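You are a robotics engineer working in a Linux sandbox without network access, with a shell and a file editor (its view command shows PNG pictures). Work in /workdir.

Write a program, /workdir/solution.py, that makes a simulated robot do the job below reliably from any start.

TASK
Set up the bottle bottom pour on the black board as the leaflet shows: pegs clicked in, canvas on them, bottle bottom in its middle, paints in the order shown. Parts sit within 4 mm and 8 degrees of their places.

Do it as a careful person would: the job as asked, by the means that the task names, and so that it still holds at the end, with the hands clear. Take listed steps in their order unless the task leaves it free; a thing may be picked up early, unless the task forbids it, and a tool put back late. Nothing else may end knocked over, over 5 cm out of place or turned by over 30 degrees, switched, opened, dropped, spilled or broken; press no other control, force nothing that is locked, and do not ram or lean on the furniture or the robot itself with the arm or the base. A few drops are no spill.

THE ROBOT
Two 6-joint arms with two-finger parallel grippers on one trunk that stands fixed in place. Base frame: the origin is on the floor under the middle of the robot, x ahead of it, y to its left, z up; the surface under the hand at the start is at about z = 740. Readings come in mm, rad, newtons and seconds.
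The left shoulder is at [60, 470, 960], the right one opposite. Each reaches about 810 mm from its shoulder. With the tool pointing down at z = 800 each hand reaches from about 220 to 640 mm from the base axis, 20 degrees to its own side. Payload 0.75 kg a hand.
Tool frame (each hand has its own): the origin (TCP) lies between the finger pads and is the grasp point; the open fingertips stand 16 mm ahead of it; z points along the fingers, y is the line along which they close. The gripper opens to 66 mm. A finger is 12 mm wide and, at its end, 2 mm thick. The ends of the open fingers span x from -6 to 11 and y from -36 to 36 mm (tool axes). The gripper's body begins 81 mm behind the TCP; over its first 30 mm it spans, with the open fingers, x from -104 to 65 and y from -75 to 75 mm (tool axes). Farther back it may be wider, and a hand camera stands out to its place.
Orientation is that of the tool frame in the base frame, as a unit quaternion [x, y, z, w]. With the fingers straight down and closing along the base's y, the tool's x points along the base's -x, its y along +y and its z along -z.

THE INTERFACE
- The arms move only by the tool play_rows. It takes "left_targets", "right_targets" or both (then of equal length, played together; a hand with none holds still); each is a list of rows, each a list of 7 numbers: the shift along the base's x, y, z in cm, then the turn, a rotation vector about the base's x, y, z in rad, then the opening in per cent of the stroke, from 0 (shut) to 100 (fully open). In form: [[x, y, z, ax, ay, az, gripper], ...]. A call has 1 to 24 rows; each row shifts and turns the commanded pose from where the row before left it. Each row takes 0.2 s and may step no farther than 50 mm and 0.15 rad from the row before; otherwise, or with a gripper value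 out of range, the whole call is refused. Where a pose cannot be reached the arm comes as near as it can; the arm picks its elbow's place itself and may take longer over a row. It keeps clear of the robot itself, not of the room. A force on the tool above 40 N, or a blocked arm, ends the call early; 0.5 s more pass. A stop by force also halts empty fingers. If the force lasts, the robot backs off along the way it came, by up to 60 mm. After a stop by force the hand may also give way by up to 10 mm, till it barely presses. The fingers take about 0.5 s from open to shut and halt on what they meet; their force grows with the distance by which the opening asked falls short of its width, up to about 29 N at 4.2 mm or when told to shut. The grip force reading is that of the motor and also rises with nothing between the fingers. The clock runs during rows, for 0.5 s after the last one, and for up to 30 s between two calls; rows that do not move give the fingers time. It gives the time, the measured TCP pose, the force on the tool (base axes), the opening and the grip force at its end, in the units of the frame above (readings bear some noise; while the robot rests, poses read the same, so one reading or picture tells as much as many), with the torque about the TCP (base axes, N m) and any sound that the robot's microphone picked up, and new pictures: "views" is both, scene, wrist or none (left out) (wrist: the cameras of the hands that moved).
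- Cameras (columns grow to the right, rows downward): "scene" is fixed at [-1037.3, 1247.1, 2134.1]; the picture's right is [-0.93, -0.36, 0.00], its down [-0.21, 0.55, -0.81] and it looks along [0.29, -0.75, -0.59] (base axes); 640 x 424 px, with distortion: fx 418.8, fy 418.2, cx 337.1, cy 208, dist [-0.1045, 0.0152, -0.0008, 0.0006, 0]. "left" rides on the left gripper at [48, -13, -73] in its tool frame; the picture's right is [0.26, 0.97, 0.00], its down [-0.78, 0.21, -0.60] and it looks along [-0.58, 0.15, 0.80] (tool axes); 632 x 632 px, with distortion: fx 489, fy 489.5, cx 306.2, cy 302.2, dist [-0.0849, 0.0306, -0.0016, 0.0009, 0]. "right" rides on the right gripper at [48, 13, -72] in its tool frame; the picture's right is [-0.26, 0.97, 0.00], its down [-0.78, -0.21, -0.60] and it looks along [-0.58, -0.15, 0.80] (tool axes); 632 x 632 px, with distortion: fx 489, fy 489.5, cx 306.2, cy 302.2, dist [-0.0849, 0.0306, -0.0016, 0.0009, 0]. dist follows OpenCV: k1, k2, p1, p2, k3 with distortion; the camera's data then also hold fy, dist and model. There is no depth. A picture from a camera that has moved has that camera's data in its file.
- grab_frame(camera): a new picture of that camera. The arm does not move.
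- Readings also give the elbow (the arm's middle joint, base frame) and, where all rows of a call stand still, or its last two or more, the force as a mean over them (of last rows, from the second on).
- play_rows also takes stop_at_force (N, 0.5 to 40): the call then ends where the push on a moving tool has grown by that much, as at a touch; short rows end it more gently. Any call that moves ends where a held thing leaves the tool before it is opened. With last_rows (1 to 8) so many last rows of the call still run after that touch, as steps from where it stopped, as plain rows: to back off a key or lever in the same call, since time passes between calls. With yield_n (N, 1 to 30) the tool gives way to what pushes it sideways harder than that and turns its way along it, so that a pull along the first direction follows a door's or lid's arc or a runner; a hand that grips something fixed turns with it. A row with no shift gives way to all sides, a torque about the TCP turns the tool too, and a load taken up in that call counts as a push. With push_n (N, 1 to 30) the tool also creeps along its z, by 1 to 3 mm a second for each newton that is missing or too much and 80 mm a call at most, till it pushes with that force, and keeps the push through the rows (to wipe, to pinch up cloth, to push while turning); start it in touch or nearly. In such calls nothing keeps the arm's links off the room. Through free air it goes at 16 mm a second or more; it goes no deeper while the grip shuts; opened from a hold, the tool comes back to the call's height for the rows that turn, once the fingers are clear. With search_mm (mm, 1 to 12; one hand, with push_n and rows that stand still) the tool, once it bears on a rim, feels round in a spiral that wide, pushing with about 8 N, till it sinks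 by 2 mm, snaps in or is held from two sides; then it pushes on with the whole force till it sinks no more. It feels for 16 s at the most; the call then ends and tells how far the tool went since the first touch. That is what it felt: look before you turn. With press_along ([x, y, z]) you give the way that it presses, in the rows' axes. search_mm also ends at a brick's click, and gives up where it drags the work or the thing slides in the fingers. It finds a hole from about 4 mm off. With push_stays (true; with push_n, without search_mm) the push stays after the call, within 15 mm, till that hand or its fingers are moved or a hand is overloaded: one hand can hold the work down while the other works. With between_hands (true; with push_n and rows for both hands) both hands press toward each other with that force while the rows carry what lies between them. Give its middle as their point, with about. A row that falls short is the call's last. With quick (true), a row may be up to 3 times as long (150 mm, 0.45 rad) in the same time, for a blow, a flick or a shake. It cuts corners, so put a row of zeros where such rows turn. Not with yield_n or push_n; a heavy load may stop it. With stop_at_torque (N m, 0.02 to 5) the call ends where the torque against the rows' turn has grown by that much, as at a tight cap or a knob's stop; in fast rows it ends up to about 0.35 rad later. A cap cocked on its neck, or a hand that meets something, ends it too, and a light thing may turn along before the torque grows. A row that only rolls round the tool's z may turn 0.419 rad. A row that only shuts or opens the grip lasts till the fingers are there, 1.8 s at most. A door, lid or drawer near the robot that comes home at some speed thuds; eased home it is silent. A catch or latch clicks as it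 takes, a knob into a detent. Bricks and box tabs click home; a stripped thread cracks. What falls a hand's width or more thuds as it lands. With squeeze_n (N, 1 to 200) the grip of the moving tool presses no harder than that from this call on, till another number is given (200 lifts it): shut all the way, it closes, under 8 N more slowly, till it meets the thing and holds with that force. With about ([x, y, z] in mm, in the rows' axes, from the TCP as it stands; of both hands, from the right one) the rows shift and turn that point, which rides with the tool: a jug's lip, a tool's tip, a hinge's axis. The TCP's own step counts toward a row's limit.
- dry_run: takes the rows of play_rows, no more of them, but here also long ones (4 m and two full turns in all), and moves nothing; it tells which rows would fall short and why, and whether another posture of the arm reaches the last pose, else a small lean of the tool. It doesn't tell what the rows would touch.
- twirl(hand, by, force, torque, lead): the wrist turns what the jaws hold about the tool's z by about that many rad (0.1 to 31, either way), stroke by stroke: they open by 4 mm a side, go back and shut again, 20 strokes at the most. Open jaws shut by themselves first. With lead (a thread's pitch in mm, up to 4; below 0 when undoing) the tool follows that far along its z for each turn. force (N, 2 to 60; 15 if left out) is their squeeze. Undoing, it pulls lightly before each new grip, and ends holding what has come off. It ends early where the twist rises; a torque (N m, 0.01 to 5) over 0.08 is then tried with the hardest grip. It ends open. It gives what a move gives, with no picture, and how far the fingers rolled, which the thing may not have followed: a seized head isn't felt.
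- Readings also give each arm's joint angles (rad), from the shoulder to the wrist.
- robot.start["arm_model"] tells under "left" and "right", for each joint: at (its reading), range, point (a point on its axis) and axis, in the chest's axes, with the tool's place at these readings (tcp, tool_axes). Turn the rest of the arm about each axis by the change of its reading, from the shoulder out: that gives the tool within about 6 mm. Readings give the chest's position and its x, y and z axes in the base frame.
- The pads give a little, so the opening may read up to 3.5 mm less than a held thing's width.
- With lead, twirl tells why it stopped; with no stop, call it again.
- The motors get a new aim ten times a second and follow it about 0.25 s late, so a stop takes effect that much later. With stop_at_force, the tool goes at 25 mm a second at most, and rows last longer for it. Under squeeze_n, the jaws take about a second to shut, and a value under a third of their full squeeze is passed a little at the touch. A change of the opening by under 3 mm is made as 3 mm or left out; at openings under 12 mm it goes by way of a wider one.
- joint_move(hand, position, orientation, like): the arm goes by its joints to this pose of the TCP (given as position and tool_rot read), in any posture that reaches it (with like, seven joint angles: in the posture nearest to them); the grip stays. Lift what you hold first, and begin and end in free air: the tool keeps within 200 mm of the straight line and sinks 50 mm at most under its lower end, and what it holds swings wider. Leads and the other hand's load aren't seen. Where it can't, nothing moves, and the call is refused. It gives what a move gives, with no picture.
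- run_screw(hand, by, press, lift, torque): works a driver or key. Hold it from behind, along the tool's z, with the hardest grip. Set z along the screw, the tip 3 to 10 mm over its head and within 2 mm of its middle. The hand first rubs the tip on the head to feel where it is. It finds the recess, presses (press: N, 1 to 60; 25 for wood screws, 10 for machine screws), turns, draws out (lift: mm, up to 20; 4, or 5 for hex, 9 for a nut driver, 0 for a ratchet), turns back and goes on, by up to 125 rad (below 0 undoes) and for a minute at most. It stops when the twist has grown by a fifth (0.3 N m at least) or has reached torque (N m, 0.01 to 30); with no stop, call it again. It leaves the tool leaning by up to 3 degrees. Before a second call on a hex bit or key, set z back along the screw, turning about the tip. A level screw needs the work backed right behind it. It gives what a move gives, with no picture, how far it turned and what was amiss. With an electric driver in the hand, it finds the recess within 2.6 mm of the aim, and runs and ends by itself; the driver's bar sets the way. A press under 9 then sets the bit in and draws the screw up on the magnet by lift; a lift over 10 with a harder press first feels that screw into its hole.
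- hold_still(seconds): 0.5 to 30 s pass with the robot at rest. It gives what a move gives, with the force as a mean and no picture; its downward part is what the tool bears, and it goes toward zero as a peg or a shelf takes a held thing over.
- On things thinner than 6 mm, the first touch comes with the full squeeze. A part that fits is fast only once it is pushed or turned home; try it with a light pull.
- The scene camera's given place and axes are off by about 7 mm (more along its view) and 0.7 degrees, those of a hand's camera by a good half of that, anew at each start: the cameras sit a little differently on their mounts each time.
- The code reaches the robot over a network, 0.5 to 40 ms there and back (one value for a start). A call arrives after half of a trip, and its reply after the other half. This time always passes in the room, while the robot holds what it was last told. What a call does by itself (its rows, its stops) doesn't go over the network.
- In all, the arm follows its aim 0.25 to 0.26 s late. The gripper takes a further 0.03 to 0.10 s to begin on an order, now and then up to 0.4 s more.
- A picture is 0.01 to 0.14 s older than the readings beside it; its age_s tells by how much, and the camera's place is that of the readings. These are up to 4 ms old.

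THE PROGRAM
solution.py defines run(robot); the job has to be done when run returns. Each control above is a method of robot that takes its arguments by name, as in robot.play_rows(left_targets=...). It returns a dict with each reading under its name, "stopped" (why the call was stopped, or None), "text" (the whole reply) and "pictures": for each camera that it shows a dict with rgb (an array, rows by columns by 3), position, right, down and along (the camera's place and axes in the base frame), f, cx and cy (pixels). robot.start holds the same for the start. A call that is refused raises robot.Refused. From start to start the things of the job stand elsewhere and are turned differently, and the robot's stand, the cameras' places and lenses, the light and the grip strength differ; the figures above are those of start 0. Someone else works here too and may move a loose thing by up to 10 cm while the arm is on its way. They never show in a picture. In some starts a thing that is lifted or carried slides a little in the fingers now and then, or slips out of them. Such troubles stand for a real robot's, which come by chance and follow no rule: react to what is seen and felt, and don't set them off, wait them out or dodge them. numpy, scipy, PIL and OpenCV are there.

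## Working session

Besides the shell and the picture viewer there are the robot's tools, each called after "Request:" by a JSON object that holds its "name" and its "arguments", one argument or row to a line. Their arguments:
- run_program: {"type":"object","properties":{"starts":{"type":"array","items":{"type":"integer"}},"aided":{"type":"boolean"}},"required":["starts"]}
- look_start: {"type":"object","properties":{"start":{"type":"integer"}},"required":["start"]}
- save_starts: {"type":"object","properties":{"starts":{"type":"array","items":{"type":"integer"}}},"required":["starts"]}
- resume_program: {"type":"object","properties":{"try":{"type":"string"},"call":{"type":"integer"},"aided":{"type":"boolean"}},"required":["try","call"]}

Start 0 reads:
time: 0.0
left_position: [354.2, -6.7, 955.1]
left_tool_rot: [0.001, 1.0, 0.006, -0.003]
left_force: [0.3, 0.7, 0.2]
left_wrist_torque: [0.01, -0.01, 0.01]
left_finger_gap: 66.1
left_grip_force: 0.1
left_joint angles: [1.018, 0.862, 0.0, 0.559, 0.0, 1.735, 1.016]
left_elbow: [200.1, 243.0, 1110.1]
right_position: [359.1, -381.2, 1015.3]
right_tool_rot: [-0.001, 1.0, -0.002, -0.004]
right_force: [0.6, -0.1, -0.3]
right_wrist_torque: [-0.02, 0.07, 0.0]
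right_finger_gap: 66.1
right_grip_force: 0.1
right_joint angles: [0.29, -0.136, 0.0, 1.876, -0.002, 1.412, 0.288]
right_elbow: [77.0, -465.1, 1265.1]
chest position: [0.2, -0.1, 959.9]
chest axes: [[1.0, 0.0, 0.0], [0.0, 1.0, 0.0], [0.0, 0.0, 1.0]]
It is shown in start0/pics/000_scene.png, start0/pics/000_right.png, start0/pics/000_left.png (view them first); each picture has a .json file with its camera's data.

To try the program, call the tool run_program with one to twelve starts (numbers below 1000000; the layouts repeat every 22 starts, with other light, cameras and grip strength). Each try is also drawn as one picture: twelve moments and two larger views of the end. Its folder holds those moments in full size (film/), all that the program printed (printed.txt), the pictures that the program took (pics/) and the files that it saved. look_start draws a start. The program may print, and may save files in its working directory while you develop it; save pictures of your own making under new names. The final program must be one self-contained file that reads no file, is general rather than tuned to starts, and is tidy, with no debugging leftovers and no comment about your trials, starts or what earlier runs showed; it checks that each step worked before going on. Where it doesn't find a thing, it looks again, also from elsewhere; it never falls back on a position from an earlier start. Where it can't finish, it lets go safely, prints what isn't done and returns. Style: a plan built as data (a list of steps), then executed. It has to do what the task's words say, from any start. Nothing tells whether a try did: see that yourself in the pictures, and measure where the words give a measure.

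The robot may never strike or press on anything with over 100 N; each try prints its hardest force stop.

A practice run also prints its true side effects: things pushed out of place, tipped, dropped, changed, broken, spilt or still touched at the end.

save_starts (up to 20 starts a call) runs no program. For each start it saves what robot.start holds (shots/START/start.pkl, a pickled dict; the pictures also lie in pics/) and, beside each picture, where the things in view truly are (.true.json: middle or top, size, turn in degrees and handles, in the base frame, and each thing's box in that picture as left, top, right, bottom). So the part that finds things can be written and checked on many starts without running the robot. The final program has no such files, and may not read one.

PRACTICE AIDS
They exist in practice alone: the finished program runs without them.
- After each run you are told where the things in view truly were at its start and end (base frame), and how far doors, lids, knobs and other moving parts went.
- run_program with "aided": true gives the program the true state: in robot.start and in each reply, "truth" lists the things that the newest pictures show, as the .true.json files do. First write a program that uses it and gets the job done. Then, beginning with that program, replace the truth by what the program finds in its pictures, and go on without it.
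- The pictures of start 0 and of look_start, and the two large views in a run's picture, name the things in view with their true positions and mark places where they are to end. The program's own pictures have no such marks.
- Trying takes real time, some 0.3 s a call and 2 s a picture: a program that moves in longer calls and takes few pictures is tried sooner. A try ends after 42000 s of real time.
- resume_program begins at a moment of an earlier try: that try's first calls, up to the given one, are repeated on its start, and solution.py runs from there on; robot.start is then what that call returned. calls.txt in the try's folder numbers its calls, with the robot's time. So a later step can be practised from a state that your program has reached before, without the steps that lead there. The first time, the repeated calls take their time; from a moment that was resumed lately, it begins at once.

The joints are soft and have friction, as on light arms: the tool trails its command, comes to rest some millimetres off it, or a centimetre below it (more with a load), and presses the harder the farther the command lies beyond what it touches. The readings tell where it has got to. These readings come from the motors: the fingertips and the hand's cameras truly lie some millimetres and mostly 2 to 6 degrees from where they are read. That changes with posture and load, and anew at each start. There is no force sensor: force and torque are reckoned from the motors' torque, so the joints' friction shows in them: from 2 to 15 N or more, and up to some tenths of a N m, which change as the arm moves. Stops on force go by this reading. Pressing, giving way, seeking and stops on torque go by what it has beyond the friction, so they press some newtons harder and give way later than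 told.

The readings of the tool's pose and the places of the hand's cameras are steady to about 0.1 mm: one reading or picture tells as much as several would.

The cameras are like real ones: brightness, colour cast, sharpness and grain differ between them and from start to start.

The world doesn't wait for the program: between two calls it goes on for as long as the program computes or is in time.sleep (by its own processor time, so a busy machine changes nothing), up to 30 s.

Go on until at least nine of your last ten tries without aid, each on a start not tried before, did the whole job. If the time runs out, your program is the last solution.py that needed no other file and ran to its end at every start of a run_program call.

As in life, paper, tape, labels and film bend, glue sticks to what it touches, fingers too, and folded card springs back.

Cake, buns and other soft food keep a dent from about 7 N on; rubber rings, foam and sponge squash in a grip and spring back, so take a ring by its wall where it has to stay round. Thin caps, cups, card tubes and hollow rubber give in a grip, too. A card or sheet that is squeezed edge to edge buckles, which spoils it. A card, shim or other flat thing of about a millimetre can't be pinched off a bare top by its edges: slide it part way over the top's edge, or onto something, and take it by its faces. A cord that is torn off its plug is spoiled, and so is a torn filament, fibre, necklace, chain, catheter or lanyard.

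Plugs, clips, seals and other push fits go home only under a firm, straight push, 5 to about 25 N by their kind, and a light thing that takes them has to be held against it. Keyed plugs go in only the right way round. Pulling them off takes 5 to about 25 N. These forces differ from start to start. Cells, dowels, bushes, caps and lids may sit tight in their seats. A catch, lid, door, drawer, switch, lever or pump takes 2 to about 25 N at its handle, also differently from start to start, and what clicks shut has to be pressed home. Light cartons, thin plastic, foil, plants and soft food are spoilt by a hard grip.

```bash
cd /workdir; ls -laR . | head -50; for f in start0/pics/*.json; do echo $f; cat $f; echo; done; nproc; free -g; python3 -c "import cv2, scipy, numpy; print(cv2.__version__, scipy.__version__, numpy.__version__)"
```

```text
.:
total 16
drwxr-xr-x  4 agent agent 4096 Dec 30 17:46 .
drwxr-xr-x 22 root  root  4096 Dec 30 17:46 ..
drwxr-xr-x  2 agent agent 4096 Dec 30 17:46 pics
drwxr-xr-x  3 agent agent 4096 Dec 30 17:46 start0

./pics:
total 8
drwxr-xr-x 2 agent agent 4096 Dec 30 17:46 .
drwxr-xr-x 4 agent agent 4096 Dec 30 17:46 ..

./start0:
total 12
drwxr-xr-x 3 agent agent 4096 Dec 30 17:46 .
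drwxr-xr-x 4 agent agent 4096 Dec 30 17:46 ..
drwxr-xr-x 2 agent agent 4096 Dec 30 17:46 pics

./start0/pics:
total 1352
drwxr-xr-x 2 agent agent   4096 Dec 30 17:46 .
drwxr-xr-x 3 agent agent   4096 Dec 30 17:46 ..
-rw-r--r-- 1 agent agent    275 Jan  1  1970 000_left.json
-rw-r--r-- 1 agent agent 551217 Jan  1  1970 000_left.png
-rw-r--r-- 1 agent agent    278 Jan  1  1970 000_right.json
-rw-r--r-- 1 agent agent 398915 Jan  1  1970 000_right.png
-rw-r--r-- 1 agent agent    279 Jan  1  1970 000_scene.json
-rw-r--r-- 1 agent agent 409400 Jan  1  1970 000_scene.png
start0/pics/000_left.json
{"position": [306.0, -21.2, 1027.7], "right": [-0.2556, 0.9667, 0.0138], "down": [0.7806, 0.1979, 0.5929], "along": [0.5705, 0.1623, -0.8051], "f": 489.0, "cx": 306.2, "cy": 302.2, "fy": 489.5, "dist": [-0.0849, 0.0306, -0.0016, 0.0009, 0], "model": "radial", "age_s": 0.031}
start0/pics/000_right.json
{"position": [312.0, -367.9, 1086.6], "right": [0.2535, 0.9673, -0.0056], "down": [0.7813, -0.2013, 0.5907], "along": [0.5703, -0.1542, -0.8068], "f": 489.0, "cx": 306.2, "cy": 302.2, "fy": 489.5, "dist": [-0.0849, 0.0306, -0.0016, 0.0009, 0], "model": "radial", "age_s": 0.018}
start0/pics/000_scene.json
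{"position": [-1037.3, 1247.1, 2134.1], "right": [-0.9331, -0.3597, 0.0], "down": [-0.2133, 0.5534, -0.8051], "along": [0.2896, -0.7512, -0.5931], "f": 418.8, "cx": 337.1, "cy": 208.0, "fy": 418.2, "dist": [-0.1045, 0.0152, -0.0008, 0.0006, 0], "model": "radial", "age_s": 0.079}
2
               total        used        free      shared  buff/cache   available
Mem:               3           0           3           0           0           3
Swap:              0           0           0
4.12.0 1.16.1 2.3.5
```

View /workdir/start0/pics/000_scene.png

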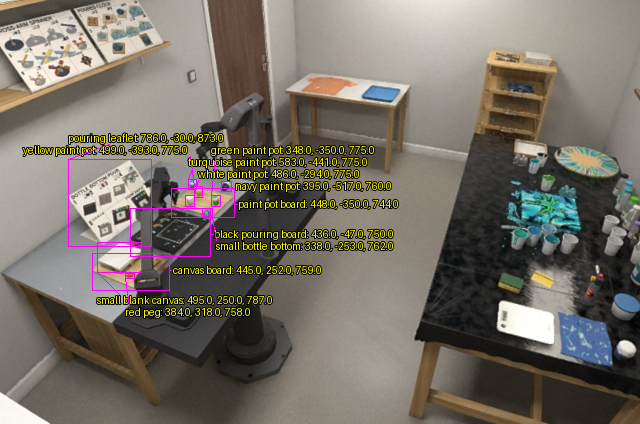

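View /workdir/start0/pics/000_right.png

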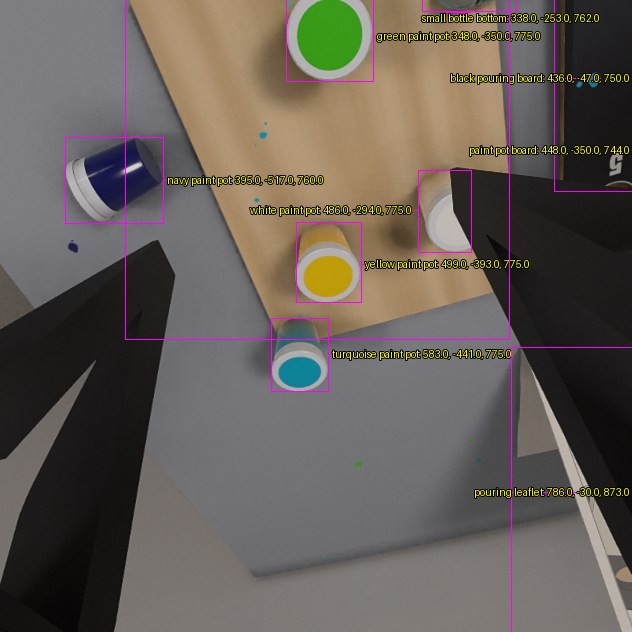

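View /workdir/start0/pics/000_left.png

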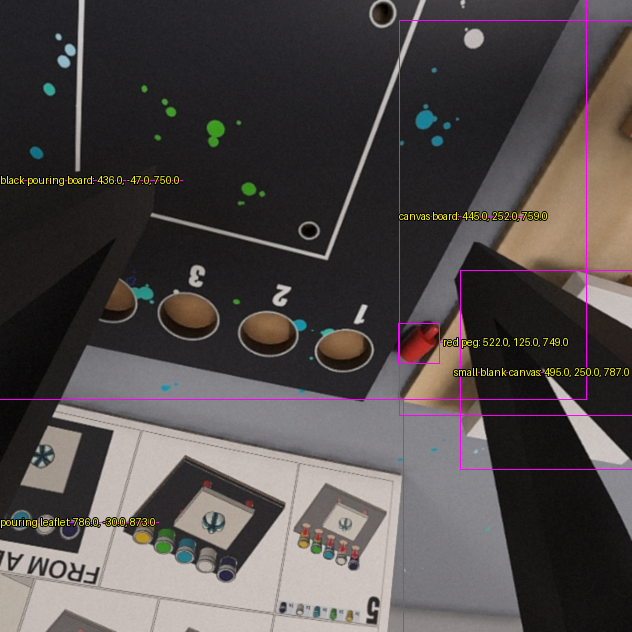

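Request:
{"name": "save_starts", "arguments": {
  "starts": [0,1,2,3,4,5,6,7,8,9,10]
}}

```text
shots/0: start.pkl, pics/000_scene.true.json, pics/000_right.true.json, pics/000_left.true.json
shots/1: start.pkl, pics/000_scene.true.json, pics/000_right.true.json, pics/000_left.true.json
shots/2: start.pkl, pics/000_scene.true.json, pics/000_right.true.json, pics/000_left.true.json
shots/3: start.pkl, pics/000_scene.true.json, pics/000_right.true.json, pics/000_left.true.json
shots/4: start.pkl, pics/000_scene.true.json, pics/000_right.true.json, pics/000_left.true.json
shots/5: start.pkl, pics/000_scene.true.json, pics/000_right.true.json, pics/000_left.true.json
shots/6: start.pkl, pics/000_scene.true.json, pics/000_right.true.json, pics/000_left.true.json
shots/7: start.pkl, pics/000_scene.true.json, pics/000_right.true.json, pics/000_left.true.json
shots/8: start.pkl, pics/000_scene.true.json, pics/000_right.true.json, pics/000_left.true.json
shots/9: start.pkl, pics/000_scene.true.json, pics/000_right.true.json, pics/000_left.true.json
shots/10: start.pkl, pics/000_scene.true.json, pics/000_right.true.json, pics/000_left.true.json
```

Request:
{"name": "look_start", "arguments": {
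  "start": 1
}}

```text
time: 0.0
left_position: [343.6, 86.9, 1013.7]
left_tool_rot: [0.001, 1.0, 0.006, -0.004]
left_force: [0.0, -0.2, -0.1]
left_wrist_torque: [-0.01, 0.0, 0.02]
left_finger_gap: 66.0
left_grip_force: 0.0
left_joint angles: [0.934, 0.433, 0.0, 1.119, 0.0, 1.606, 0.932]
left_elbow: [167.0, 325.9, 1207.0]
right_position: [316.1, -160.8, 1042.2]
right_tool_rot: [0.0, 1.0, -0.004, -0.004]
right_force: [0.3, -1.2, -0.1]
right_wrist_torque: [0.04, -0.04, 0.03]
right_finger_gap: 66.0
right_grip_force: 0.0
right_joint angles: [0.88, 0.15, 0.0, 1.44, 0.0, 1.564, 0.878]
right_elbow: [126.0, -389.9, 1247.8]
chest position: [0.0, -0.0, 959.9]
chest axes: [[1.0, 0.0, 0.0], [0.0, 1.0, 0.0], [0.0, 0.0, 1.0]]
pictures: runs/002_start1/pics/000_scene.png, runs/002_start1/pics/000_right.png, runs/002_start1/pics/000_left.png
```

Request:
{"name": "save_starts", "arguments": {
  "starts": [11,12,13,14,15,16,17,18,19,20,21]
}}

```text
shots/11: start.pkl, pics/000_scene.true.json, pics/000_right.true.json, pics/000_left.true.json
shots/12: start.pkl, pics/000_scene.true.json, pics/000_right.true.json, pics/000_left.true.json
shots/13: start.pkl, pics/000_scene.true.json, pics/000_right.true.json, pics/000_left.true.json
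shots/14: start.pkl, pics/000_scene.true.json, pics/000_right.true.json, pics/000_left.true.json
shots/15: start.pkl, pics/000_scene.true.json, pics/000_right.true.json, pics/000_left.true.json
shots/16: start.pkl, pics/000_scene.true.json, pics/000_right.true.json, pics/000_left.true.json
shots/17: start.pkl, pics/000_scene.true.json, pics/000_right.true.json, pics/000_left.true.json
shots/18: start.pkl, pics/000_scene.true.json, pics/000_right.true.json, pics/000_left.true.json
shots/19: start.pkl, pics/000_scene.true.json, pics/000_right.true.json, pics/000_left.true.json
shots/20: start.pkl, pics/000_scene.true.json, pics/000_right.true.json, pics/000_left.true.json
shots/21: start.pkl, pics/000_scene.true.json, pics/000_right.true.json, pics/000_left.true.json
```

```bash
cd /workdir; ls -R shots/0 runs; for f in shots/0/pics/*.true.json; do echo $f; cat $f; echo; done; python3 -c "
import pickle
d=pickle.load(open('shots/0/start.pkl','rb'))
for k,v in d.items():
    if k=='pictures':
        for c,p in v.items(): print(c,{a:(b if a!='rgb' else b.shape) for a,b in p.items()})
    else: print(k,':',v)
"
```

```text
runs:
002_start1

runs/002_start1:
pics

runs/002_start1/pics:
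000_left.json
000_left.png
000_right.json
000_right.png
000_scene.json
000_scene.png

shots/0:
pics
start.pkl

shots/0/pics:
000_left.json
000_left.png
000_left.true.json
000_right.json
000_right.png
000_right.true.json
000_scene.json
000_scene.png
000_scene.true.json
shots/0/pics/000_left.true.json
{"time_s": 0.0, "things": [{"name": "black pouring board", "centre": [436.0, -47.0, 750.0], "size": [300.0, 300.0, 21.0], "yaw": -91.0, "tilt": 0, "foot_top_z": [740.0, 761.0], "box": [-33, -35, 586, 399]}, {"name": "small blank canvas", "centre": [495.0, 250.0, 787.0], "size": [150.0, 150.0, 17.0], "yaw": -91.0, "tilt": 0, "foot_top_z": [779.0, 796.0], "box": [460, 270, 647, 469]}, {"name": "small bottle bottom", "centre": [338.0, -253.0, 762.0], "size": [56.0, 57.0, 25.0], "yaw": -73.0, "tilt": 0, "foot_top_z": [749.0, 774.0]}, {"name": "navy paint pot", "centre": [395.0, -517.0, 760.0], "size": [47.0, 47.0, 52.0], "yaw": 4.0, "tilt": 83, "foot_top_z": [729.0, 792.0]}, {"name": "white paint pot", "centre": [486.0, -294.0, 775.0], "size": [47.0, 47.0, 52.0], "yaw": -133.0, "tilt": 0, "foot_top_z": [749.0, 801.0]}, {"name": "turquoise paint pot", "centre": [583.0, -441.0, 775.0], "size": [47.0, 47.0, 52.0], "yaw": 34.0, "tilt": 0, "foot_top_z": [749.0, 801.0]}, {"name": "green paint pot", "centre": [348.0, -350.0, 775.0], "size": [47.0, 47.0, 52.0], "yaw": -91.0, "tilt": 0, "foot_top_z": [749.0, 801.0]}, {"name": "yellow paint pot", "centre": [499.0, -393.0, 775.0], "size": [47.0, 47.0, 52.0], "yaw": 24.0, "tilt": 0, "foot_top_z": [749.0, 801.0]}, {"name": "red peg", "centre": [384.0, 318.0, 758.0], "size": [19.0, 19.0, 35.0], "yaw": -78.0, "tilt": 90, "foot_top_z": [749.0, 768.0]}, {"name": "red peg", "centre": [522.0, 125.0, 749.0], "size": [19.0, 19.0, 35.0], "yaw": -108.0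, "tilt": 90, "foot_top_z": [738.0, 761.0], "box": [398, 323, 439, 363]}, {"name": "paint pot board", "centre": [448.0, -350.0, 744.0], "size": [220.0, 300.0, 9.0], "yaw": -90.0, "tilt": 0, "foot_top_z": [740.0, 749.0]}, {"name": "canvas board", "centre": [445.0, 252.0, 759.0], "size": [220.0, 300.0, 39.0], "yaw": -91.0, "tilt": 0, "foot_top_z": [740.0, 779.0], "box": [399, 20, 646, 415]}, {"name": "pouring leaflet", "centre": [786.0, -30.0, 873.0], "size": [420.0, 193.0, 265.0], "yaw": -93.0, "tilt": 0, "foot_top_z": [740.0, 1005.0], "box": [-32, 399, 403, 641]}]}
shots/0/pics/000_right.true.json
{"time_s": 0.0, "things": [{"name": "black pouring board", "centre": [436.0, -47.0, 750.0], "size": [300.0, 300.0, 21.0], "yaw": -91.0, "tilt": 0, "foot_top_z": [740.0, 761.0], "box": [554, -36, 647, 191]}, {"name": "small blank canvas", "centre": [495.0, 250.0, 787.0], "size": [150.0, 150.0, 17.0], "yaw": -91.0, "tilt": 0, "foot_top_z": [779.0, 796.0]}, {"name": "small bottle bottom", "centre": [338.0, -253.0, 762.0], "size": [56.0, 57.0, 25.0], "yaw": -73.0, "tilt": 0, "foot_top_z": [749.0, 774.0], "box": [422, -39, 516, 11]}, {"name": "navy paint pot", "centre": [395.0, -517.0, 760.0], "size": [47.0, 47.0, 52.0], "yaw": 4.0, "tilt": 83, "foot_top_z": [729.0, 792.0], "box": [65, 137, 163, 223]}, {"name": "white paint pot", "centre": [486.0, -294.0, 775.0], "size": [47.0, 47.0, 52.0], "yaw": -133.0, "tilt": 0, "foot_top_z": [749.0, 801.0], "box": [418, 170, 471, 252]}, {"name": "turquoise paint pot", "centre": [583.0, -441.0, 775.0], "size": [47.0, 47.0, 52.0], "yaw": 34.0, "tilt": 0, "foot_top_z": [749.0, 801.0], "box": [271, 318, 328, 391]}, {"name": "green paint pot", "centre": [348.0, -350.0, 775.0], "size": [47.0, 47.0, 52.0], "yaw": -91.0, "tilt": 0, "foot_top_z": [749.0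, 801.0], "box": [286, -13, 373, 81]}, {"name": "yellow paint pot", "centre": [499.0, -393.0, 775.0], "size": [47.0, 47.0, 52.0], "yaw": 24.0, "tilt": 0, "foot_top_z": [749.0, 801.0], "box": [296, 222, 361, 302]}, {"name": "red peg", "centre": [384.0, 318.0, 758.0], "size": [19.0, 19.0, 35.0], "yaw": -78.0, "tilt": 90, "foot_top_z": [749.0, 768.0]}, {"name": "red peg", "centre": [522.0, 125.0, 749.0], "size": [19.0, 19.0, 35.0], "yaw": -108.0, "tilt": 90, "foot_top_z": [738.0, 761.0]}, {"name": "paint pot board", "centre": [448.0, -350.0, 744.0], "size": [220.0, 300.0, 9.0], "yaw": -90.0, "tilt": 0, "foot_top_z": [740.0, 749.0], "box": [125, -37, 509, 339]}, {"name": "canvas board", "centre": [445.0, 252.0, 759.0], "size": [220.0, 300.0, 39.0], "yaw": -91.0, "tilt": 0, "foot_top_z": [740.0, 779.0]}, {"name": "pouring leaflet", "centre": [786.0, -30.0, 873.0], "size": [420.0, 193.0, 265.0], "yaw": -93.0, "tilt": 0, "foot_top_z": [740.0, 1005.0], "box": [511, 347, 647, 639]}]}
shots/0/pics/000_scene.true.json
{"time_s": 0.0, "things": [{"name": "black pouring board", "centre": [436.0, -47.0, 750.0], "size": [300.0, 300.0, 21.0], "yaw": -91.0, "tilt": 0, "foot_top_z": [740.0, 761.0], "box": [130, 208, 210, 256]}, {"name": "small blank canvas", "centre": [495.0, 250.0, 787.0], "size": [150.0, 150.0, 17.0], "yaw": -91.0, "tilt": 0, "foot_top_z": [779.0, 796.0], "box": [97, 242, 141, 272]}, {"name": "small bottle bottom", "centre": [338.0, -253.0, 762.0], "size": [56.0, 57.0, 25.0], "yaw": -73.0, "tilt": 0, "foot_top_z": [749.0, 774.0], "box": [202, 208, 212, 216]}, {"name": "navy paint pot", "centre": [395.0, -517.0, 760.0], "size": [47.0, 47.0, 52.0], "yaw": 4.0, "tilt": 83, "foot_top_z": [729.0, 792.0], "box": [221, 181, 231, 191]}, {"name": "white paint pot", "centre": [486.0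, -294.0, 775.0], "size": [47.0, 47.0, 52.0], "yaw": -133.0, "tilt": 0, "foot_top_z": [749.0, 801.0], "box": [185, 195, 194, 206]}, {"name": "turquoise paint pot", "centre": [583.0, -441.0, 775.0], "size": [47.0, 47.0, 52.0], "yaw": 34.0, "tilt": 0, "foot_top_z": [749.0, 801.0], "box": [188, 179, 196, 189]}, {"name": "green paint pot", "centre": [348.0, -350.0, 775.0], "size": [47.0, 47.0, 52.0], "yaw": -91.0, "tilt": 0, "foot_top_z": [749.0, 801.0], "box": [211, 195, 220, 206]}, {"name": "yellow paint pot", "centre": [499.0, -393.0, 775.0], "size": [47.0, 47.0, 52.0], "yaw": 24.0, "tilt": 0, "foot_top_z": [749.0, 801.0], "box": [194, 186, 202, 197]}, {"name": "red peg", "centre": [384.0, 318.0, 758.0], "size": [19.0, 19.0, 35.0], "yaw": -78.0, "tilt": 90, "foot_top_z": [749.0, 768.0], "box": [125, 273, 134, 278]}, {"name": "red peg", "centre": [522.0, 125.0, 749.0], "size": [19.0, 19.0, 35.0], "yaw": -108.0, "tilt": 90, "foot_top_z": [738.0, 761.0]}, {"name": "paint pot board", "centre": [448.0, -350.0, 744.0], "size": [220.0, 300.0, 9.0], "yaw": -90.0, "tilt": 0, "foot_top_z": [740.0, 749.0], "box": [171, 188, 234, 217]}, {"name": "canvas board", "centre": [445.0, 252.0, 759.0], "size": [220.0, 300.0, 39.0], "yaw": -91.0, "tilt": 0, "foot_top_z": [740.0, 779.0], "box": [92, 253, 169, 290]}, {"name": "pouring leaflet", "centre": [786.0, -30.0, 873.0], "size": [420.0, 193.0, 265.0], "yaw": -93.0, "tilt": 0, "foot_top_z": [740.0, 1005.0], "box": [68, 159, 151, 246]}]}
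stopped : None
text : time: 0.0
left_position: [354.2, -6.7, 955.1]
left_tool_rot: [0.001, 1.0, 0.006, -0.003]
left_force: [0.3, 0.7, 0.2]
left_wrist_torque: [0.01, -0.01, 0.01]
left_finger_gap: 66.1
left_grip_force: 0.1
left_joint angles: [1.018, 0.862, 0.0, 0.559, 0.0, 1.735, 1.016]
left_elbow: [200.1, 243.0, 1110.1]
right_position: [359.1, -381.2, 1015.3]
right_tool_rot: [-0.001, 1.0, -0.002, -0.004]
right_force: [0.6, -0.1, -0.3]
right_wrist_torque: [-0.02, 0.07, 0.0]
right_finger_gap: 66.1
right_grip_force: 0.1
right_joint angles: [0.29, -0.136, 0.0, 1.876, -0.002, 1.412, 0.288]
right_elbow: [77.0, -465.1, 1265.1]
chest position: [0.2, -0.1, 959.9]
chest axes: [[1.0, 0.0, 0.0], [0.0, 1.0, 0.0], [0.0, 0.0, 1.0]]
time : 0.0
left_position : [354.2, -6.7, 955.1]
left_tool_rot : [0.001, 1.0, 0.006, -0.003]
left_force : [0.3, 0.7, 0.2]
left_wrist_torque : [0.01, -0.01, 0.01]
left_finger_gap : 66.1
left_grip_force : 0.1
left_joint angles : [1.018, 0.862, 0.0, 0.559, 0.0, 1.735, 1.016]
left_elbow : [200.1, 243.0, 1110.1]
right_position : [359.1, -381.2, 1015.3]
right_tool_rot : [-0.001, 1.0, -0.002, -0.004]
right_force : [0.6, -0.1, -0.3]
right_wrist_torque : [-0.02, 0.07, 0.0]
right_finger_gap : 66.1
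right_grip_force : 0.1
right_joint angles : [0.29, -0.136, 0.0, 1.876, -0.002, 1.412, 0.288]
right_elbow : [77.0, -465.1, 1265.1]
chest position : [0.2, -0.1, 959.9]
chest axes : [[1.0, 0.0, 0.0], [0.0, 1.0, 0.0], [0.0, 0.0, 1.0]]
scene {'position': array([-1037.3,  1247.1,  2134.1]), 'right': array([-0.9331, -0.3597,  0.    ]), 'down': array([-0.2133,  0.5534, -0.8051]), 'along': array([ 0.2896, -0.7512, -0.5931]), 'f': 418.8, 'cx': 337.1, 'cy': 208.0, 'fy': 418.2, 'dist': array([-0.1045,  0.0152, -0.0008,  0.0006,  0.    ]), 'model': 'radial', 'age_s': 0.079, 'rgb': (424, 640, 3)}
right {'position': array([ 312. , -367.9, 1086.6]), 'right': array([ 0.2535,  0.9673, -0.0056]), 'down': array([ 0.7813, -0.2013,  0.5907]), 'along': array([ 0.5703, -0.1542, -0.8068]), 'f': 489.0, 'cx': 306.2, 'cy': 302.2, 'fy': 489.5, 'dist': array([-0.0849,  0.0306, -0.0016,  0.0009,  0.    ]), 'model': 'radial', 'age_s': 0.018, 'rgb': (632, 632, 3)}
left {'position': array([ 306. ,  -21.2, 1027.7]), 'right': array([-0.2556,  0.9667,  0.0138]), 'down': array([0.7806, 0.1979, 0.5929]), 'along': array([ 0.5705,  0.1623, -0.8051]), 'f': 489.0, 'cx': 306.2, 'cy': 302.2, 'fy': 489.5, 'dist': array([-0.0849,  0.0306, -0.0016,  0.0009,  0.    ]), 'model': 'radial', 'age_s': 0.031, 'rgb': (632, 632, 3)}
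arm_model : {'left': {'at': [1.01805, 0.86202, 0.0, 0.55868, 0.00087, 1.73573, 1.01631], 'range': [[-3.05433, 3.05433], [-1.81514, 1.22173], [0.0, 0.0], [0.03491, 3.10669], [-3.05433, 3.05433], [-1.8326, 2.19911], [-3.05433, 3.05433]], 'point': [[60.0, 470.0, -48.1], [60.0, 470.0, 0.0], [60.0, 470.0, 0.0], [199.9, 243.2, 150.1], [303.8, 74.9, 180.0], [355.7, -9.3, 195.0], [354.8, -8.0, 90.2]], 'axis': [[0.0, 0.0, -1.0], [0.8511, 0.5251, 0.0], [0.0, 0.0, 0.0], [0.8511, 0.5251, 0.0], [-0.5192, 0.8415, -0.1496], [0.8511, 0.525, -0.0008], [0.0084, -0.0121, 0.9999]], 'slides': [False, False, False, False, False, False, False], 'tcp': [354.1, -6.9, -4.8], 'tool_axes': [[-1.0, 0.001, 0.0076], [0.0011, 0.9999, 0.012], [-0.0076, 0.0121, -0.9999]]}, 'right': {'at': [0.28938, -0.13648, 0.0, 1.87605, -0.00122, 1.41145, 0.28728], 'range': [[-3.05433, 3.05433], [-1.81514, 1.22173], [0.0, 0.0], [0.03491, 3.10669], [-3.05433, 3.05433], [-1.8326, 2.19911], [-3.05433, 3.05433]], 'point': [[60.0, -470.0, -48.0], [60.0, -470.0, 0.0], [60.0, -470.0, 0.0], [77.4, -464.8, 305.3], [266.4, -408.5, 271.7], [360.9, -380.4, 254.9], [360.0, -380.8, 150.2]], 'axis': [[0.0, 0.0, 1.0], [-0.2854, 0.9584, 0.0], [0.0, 0.0, 0.0], [-0.2854, 0.9584, 0.0], [0.9448, 0.2813, -0.168], [-0.2856, 0.9584, -0.0012], [-0.0087, -0.0038, -1.0]], 'slides': [False, False, False, False, False, False, False], 'tcp': [359.2, -381.2, 55.2], 'tool_axes': [[-1.0, -0.0016, 0.0079], [-0.0016, 1.0, -0.0038], [-0.0079, -0.0038, -1.0]]}}
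```

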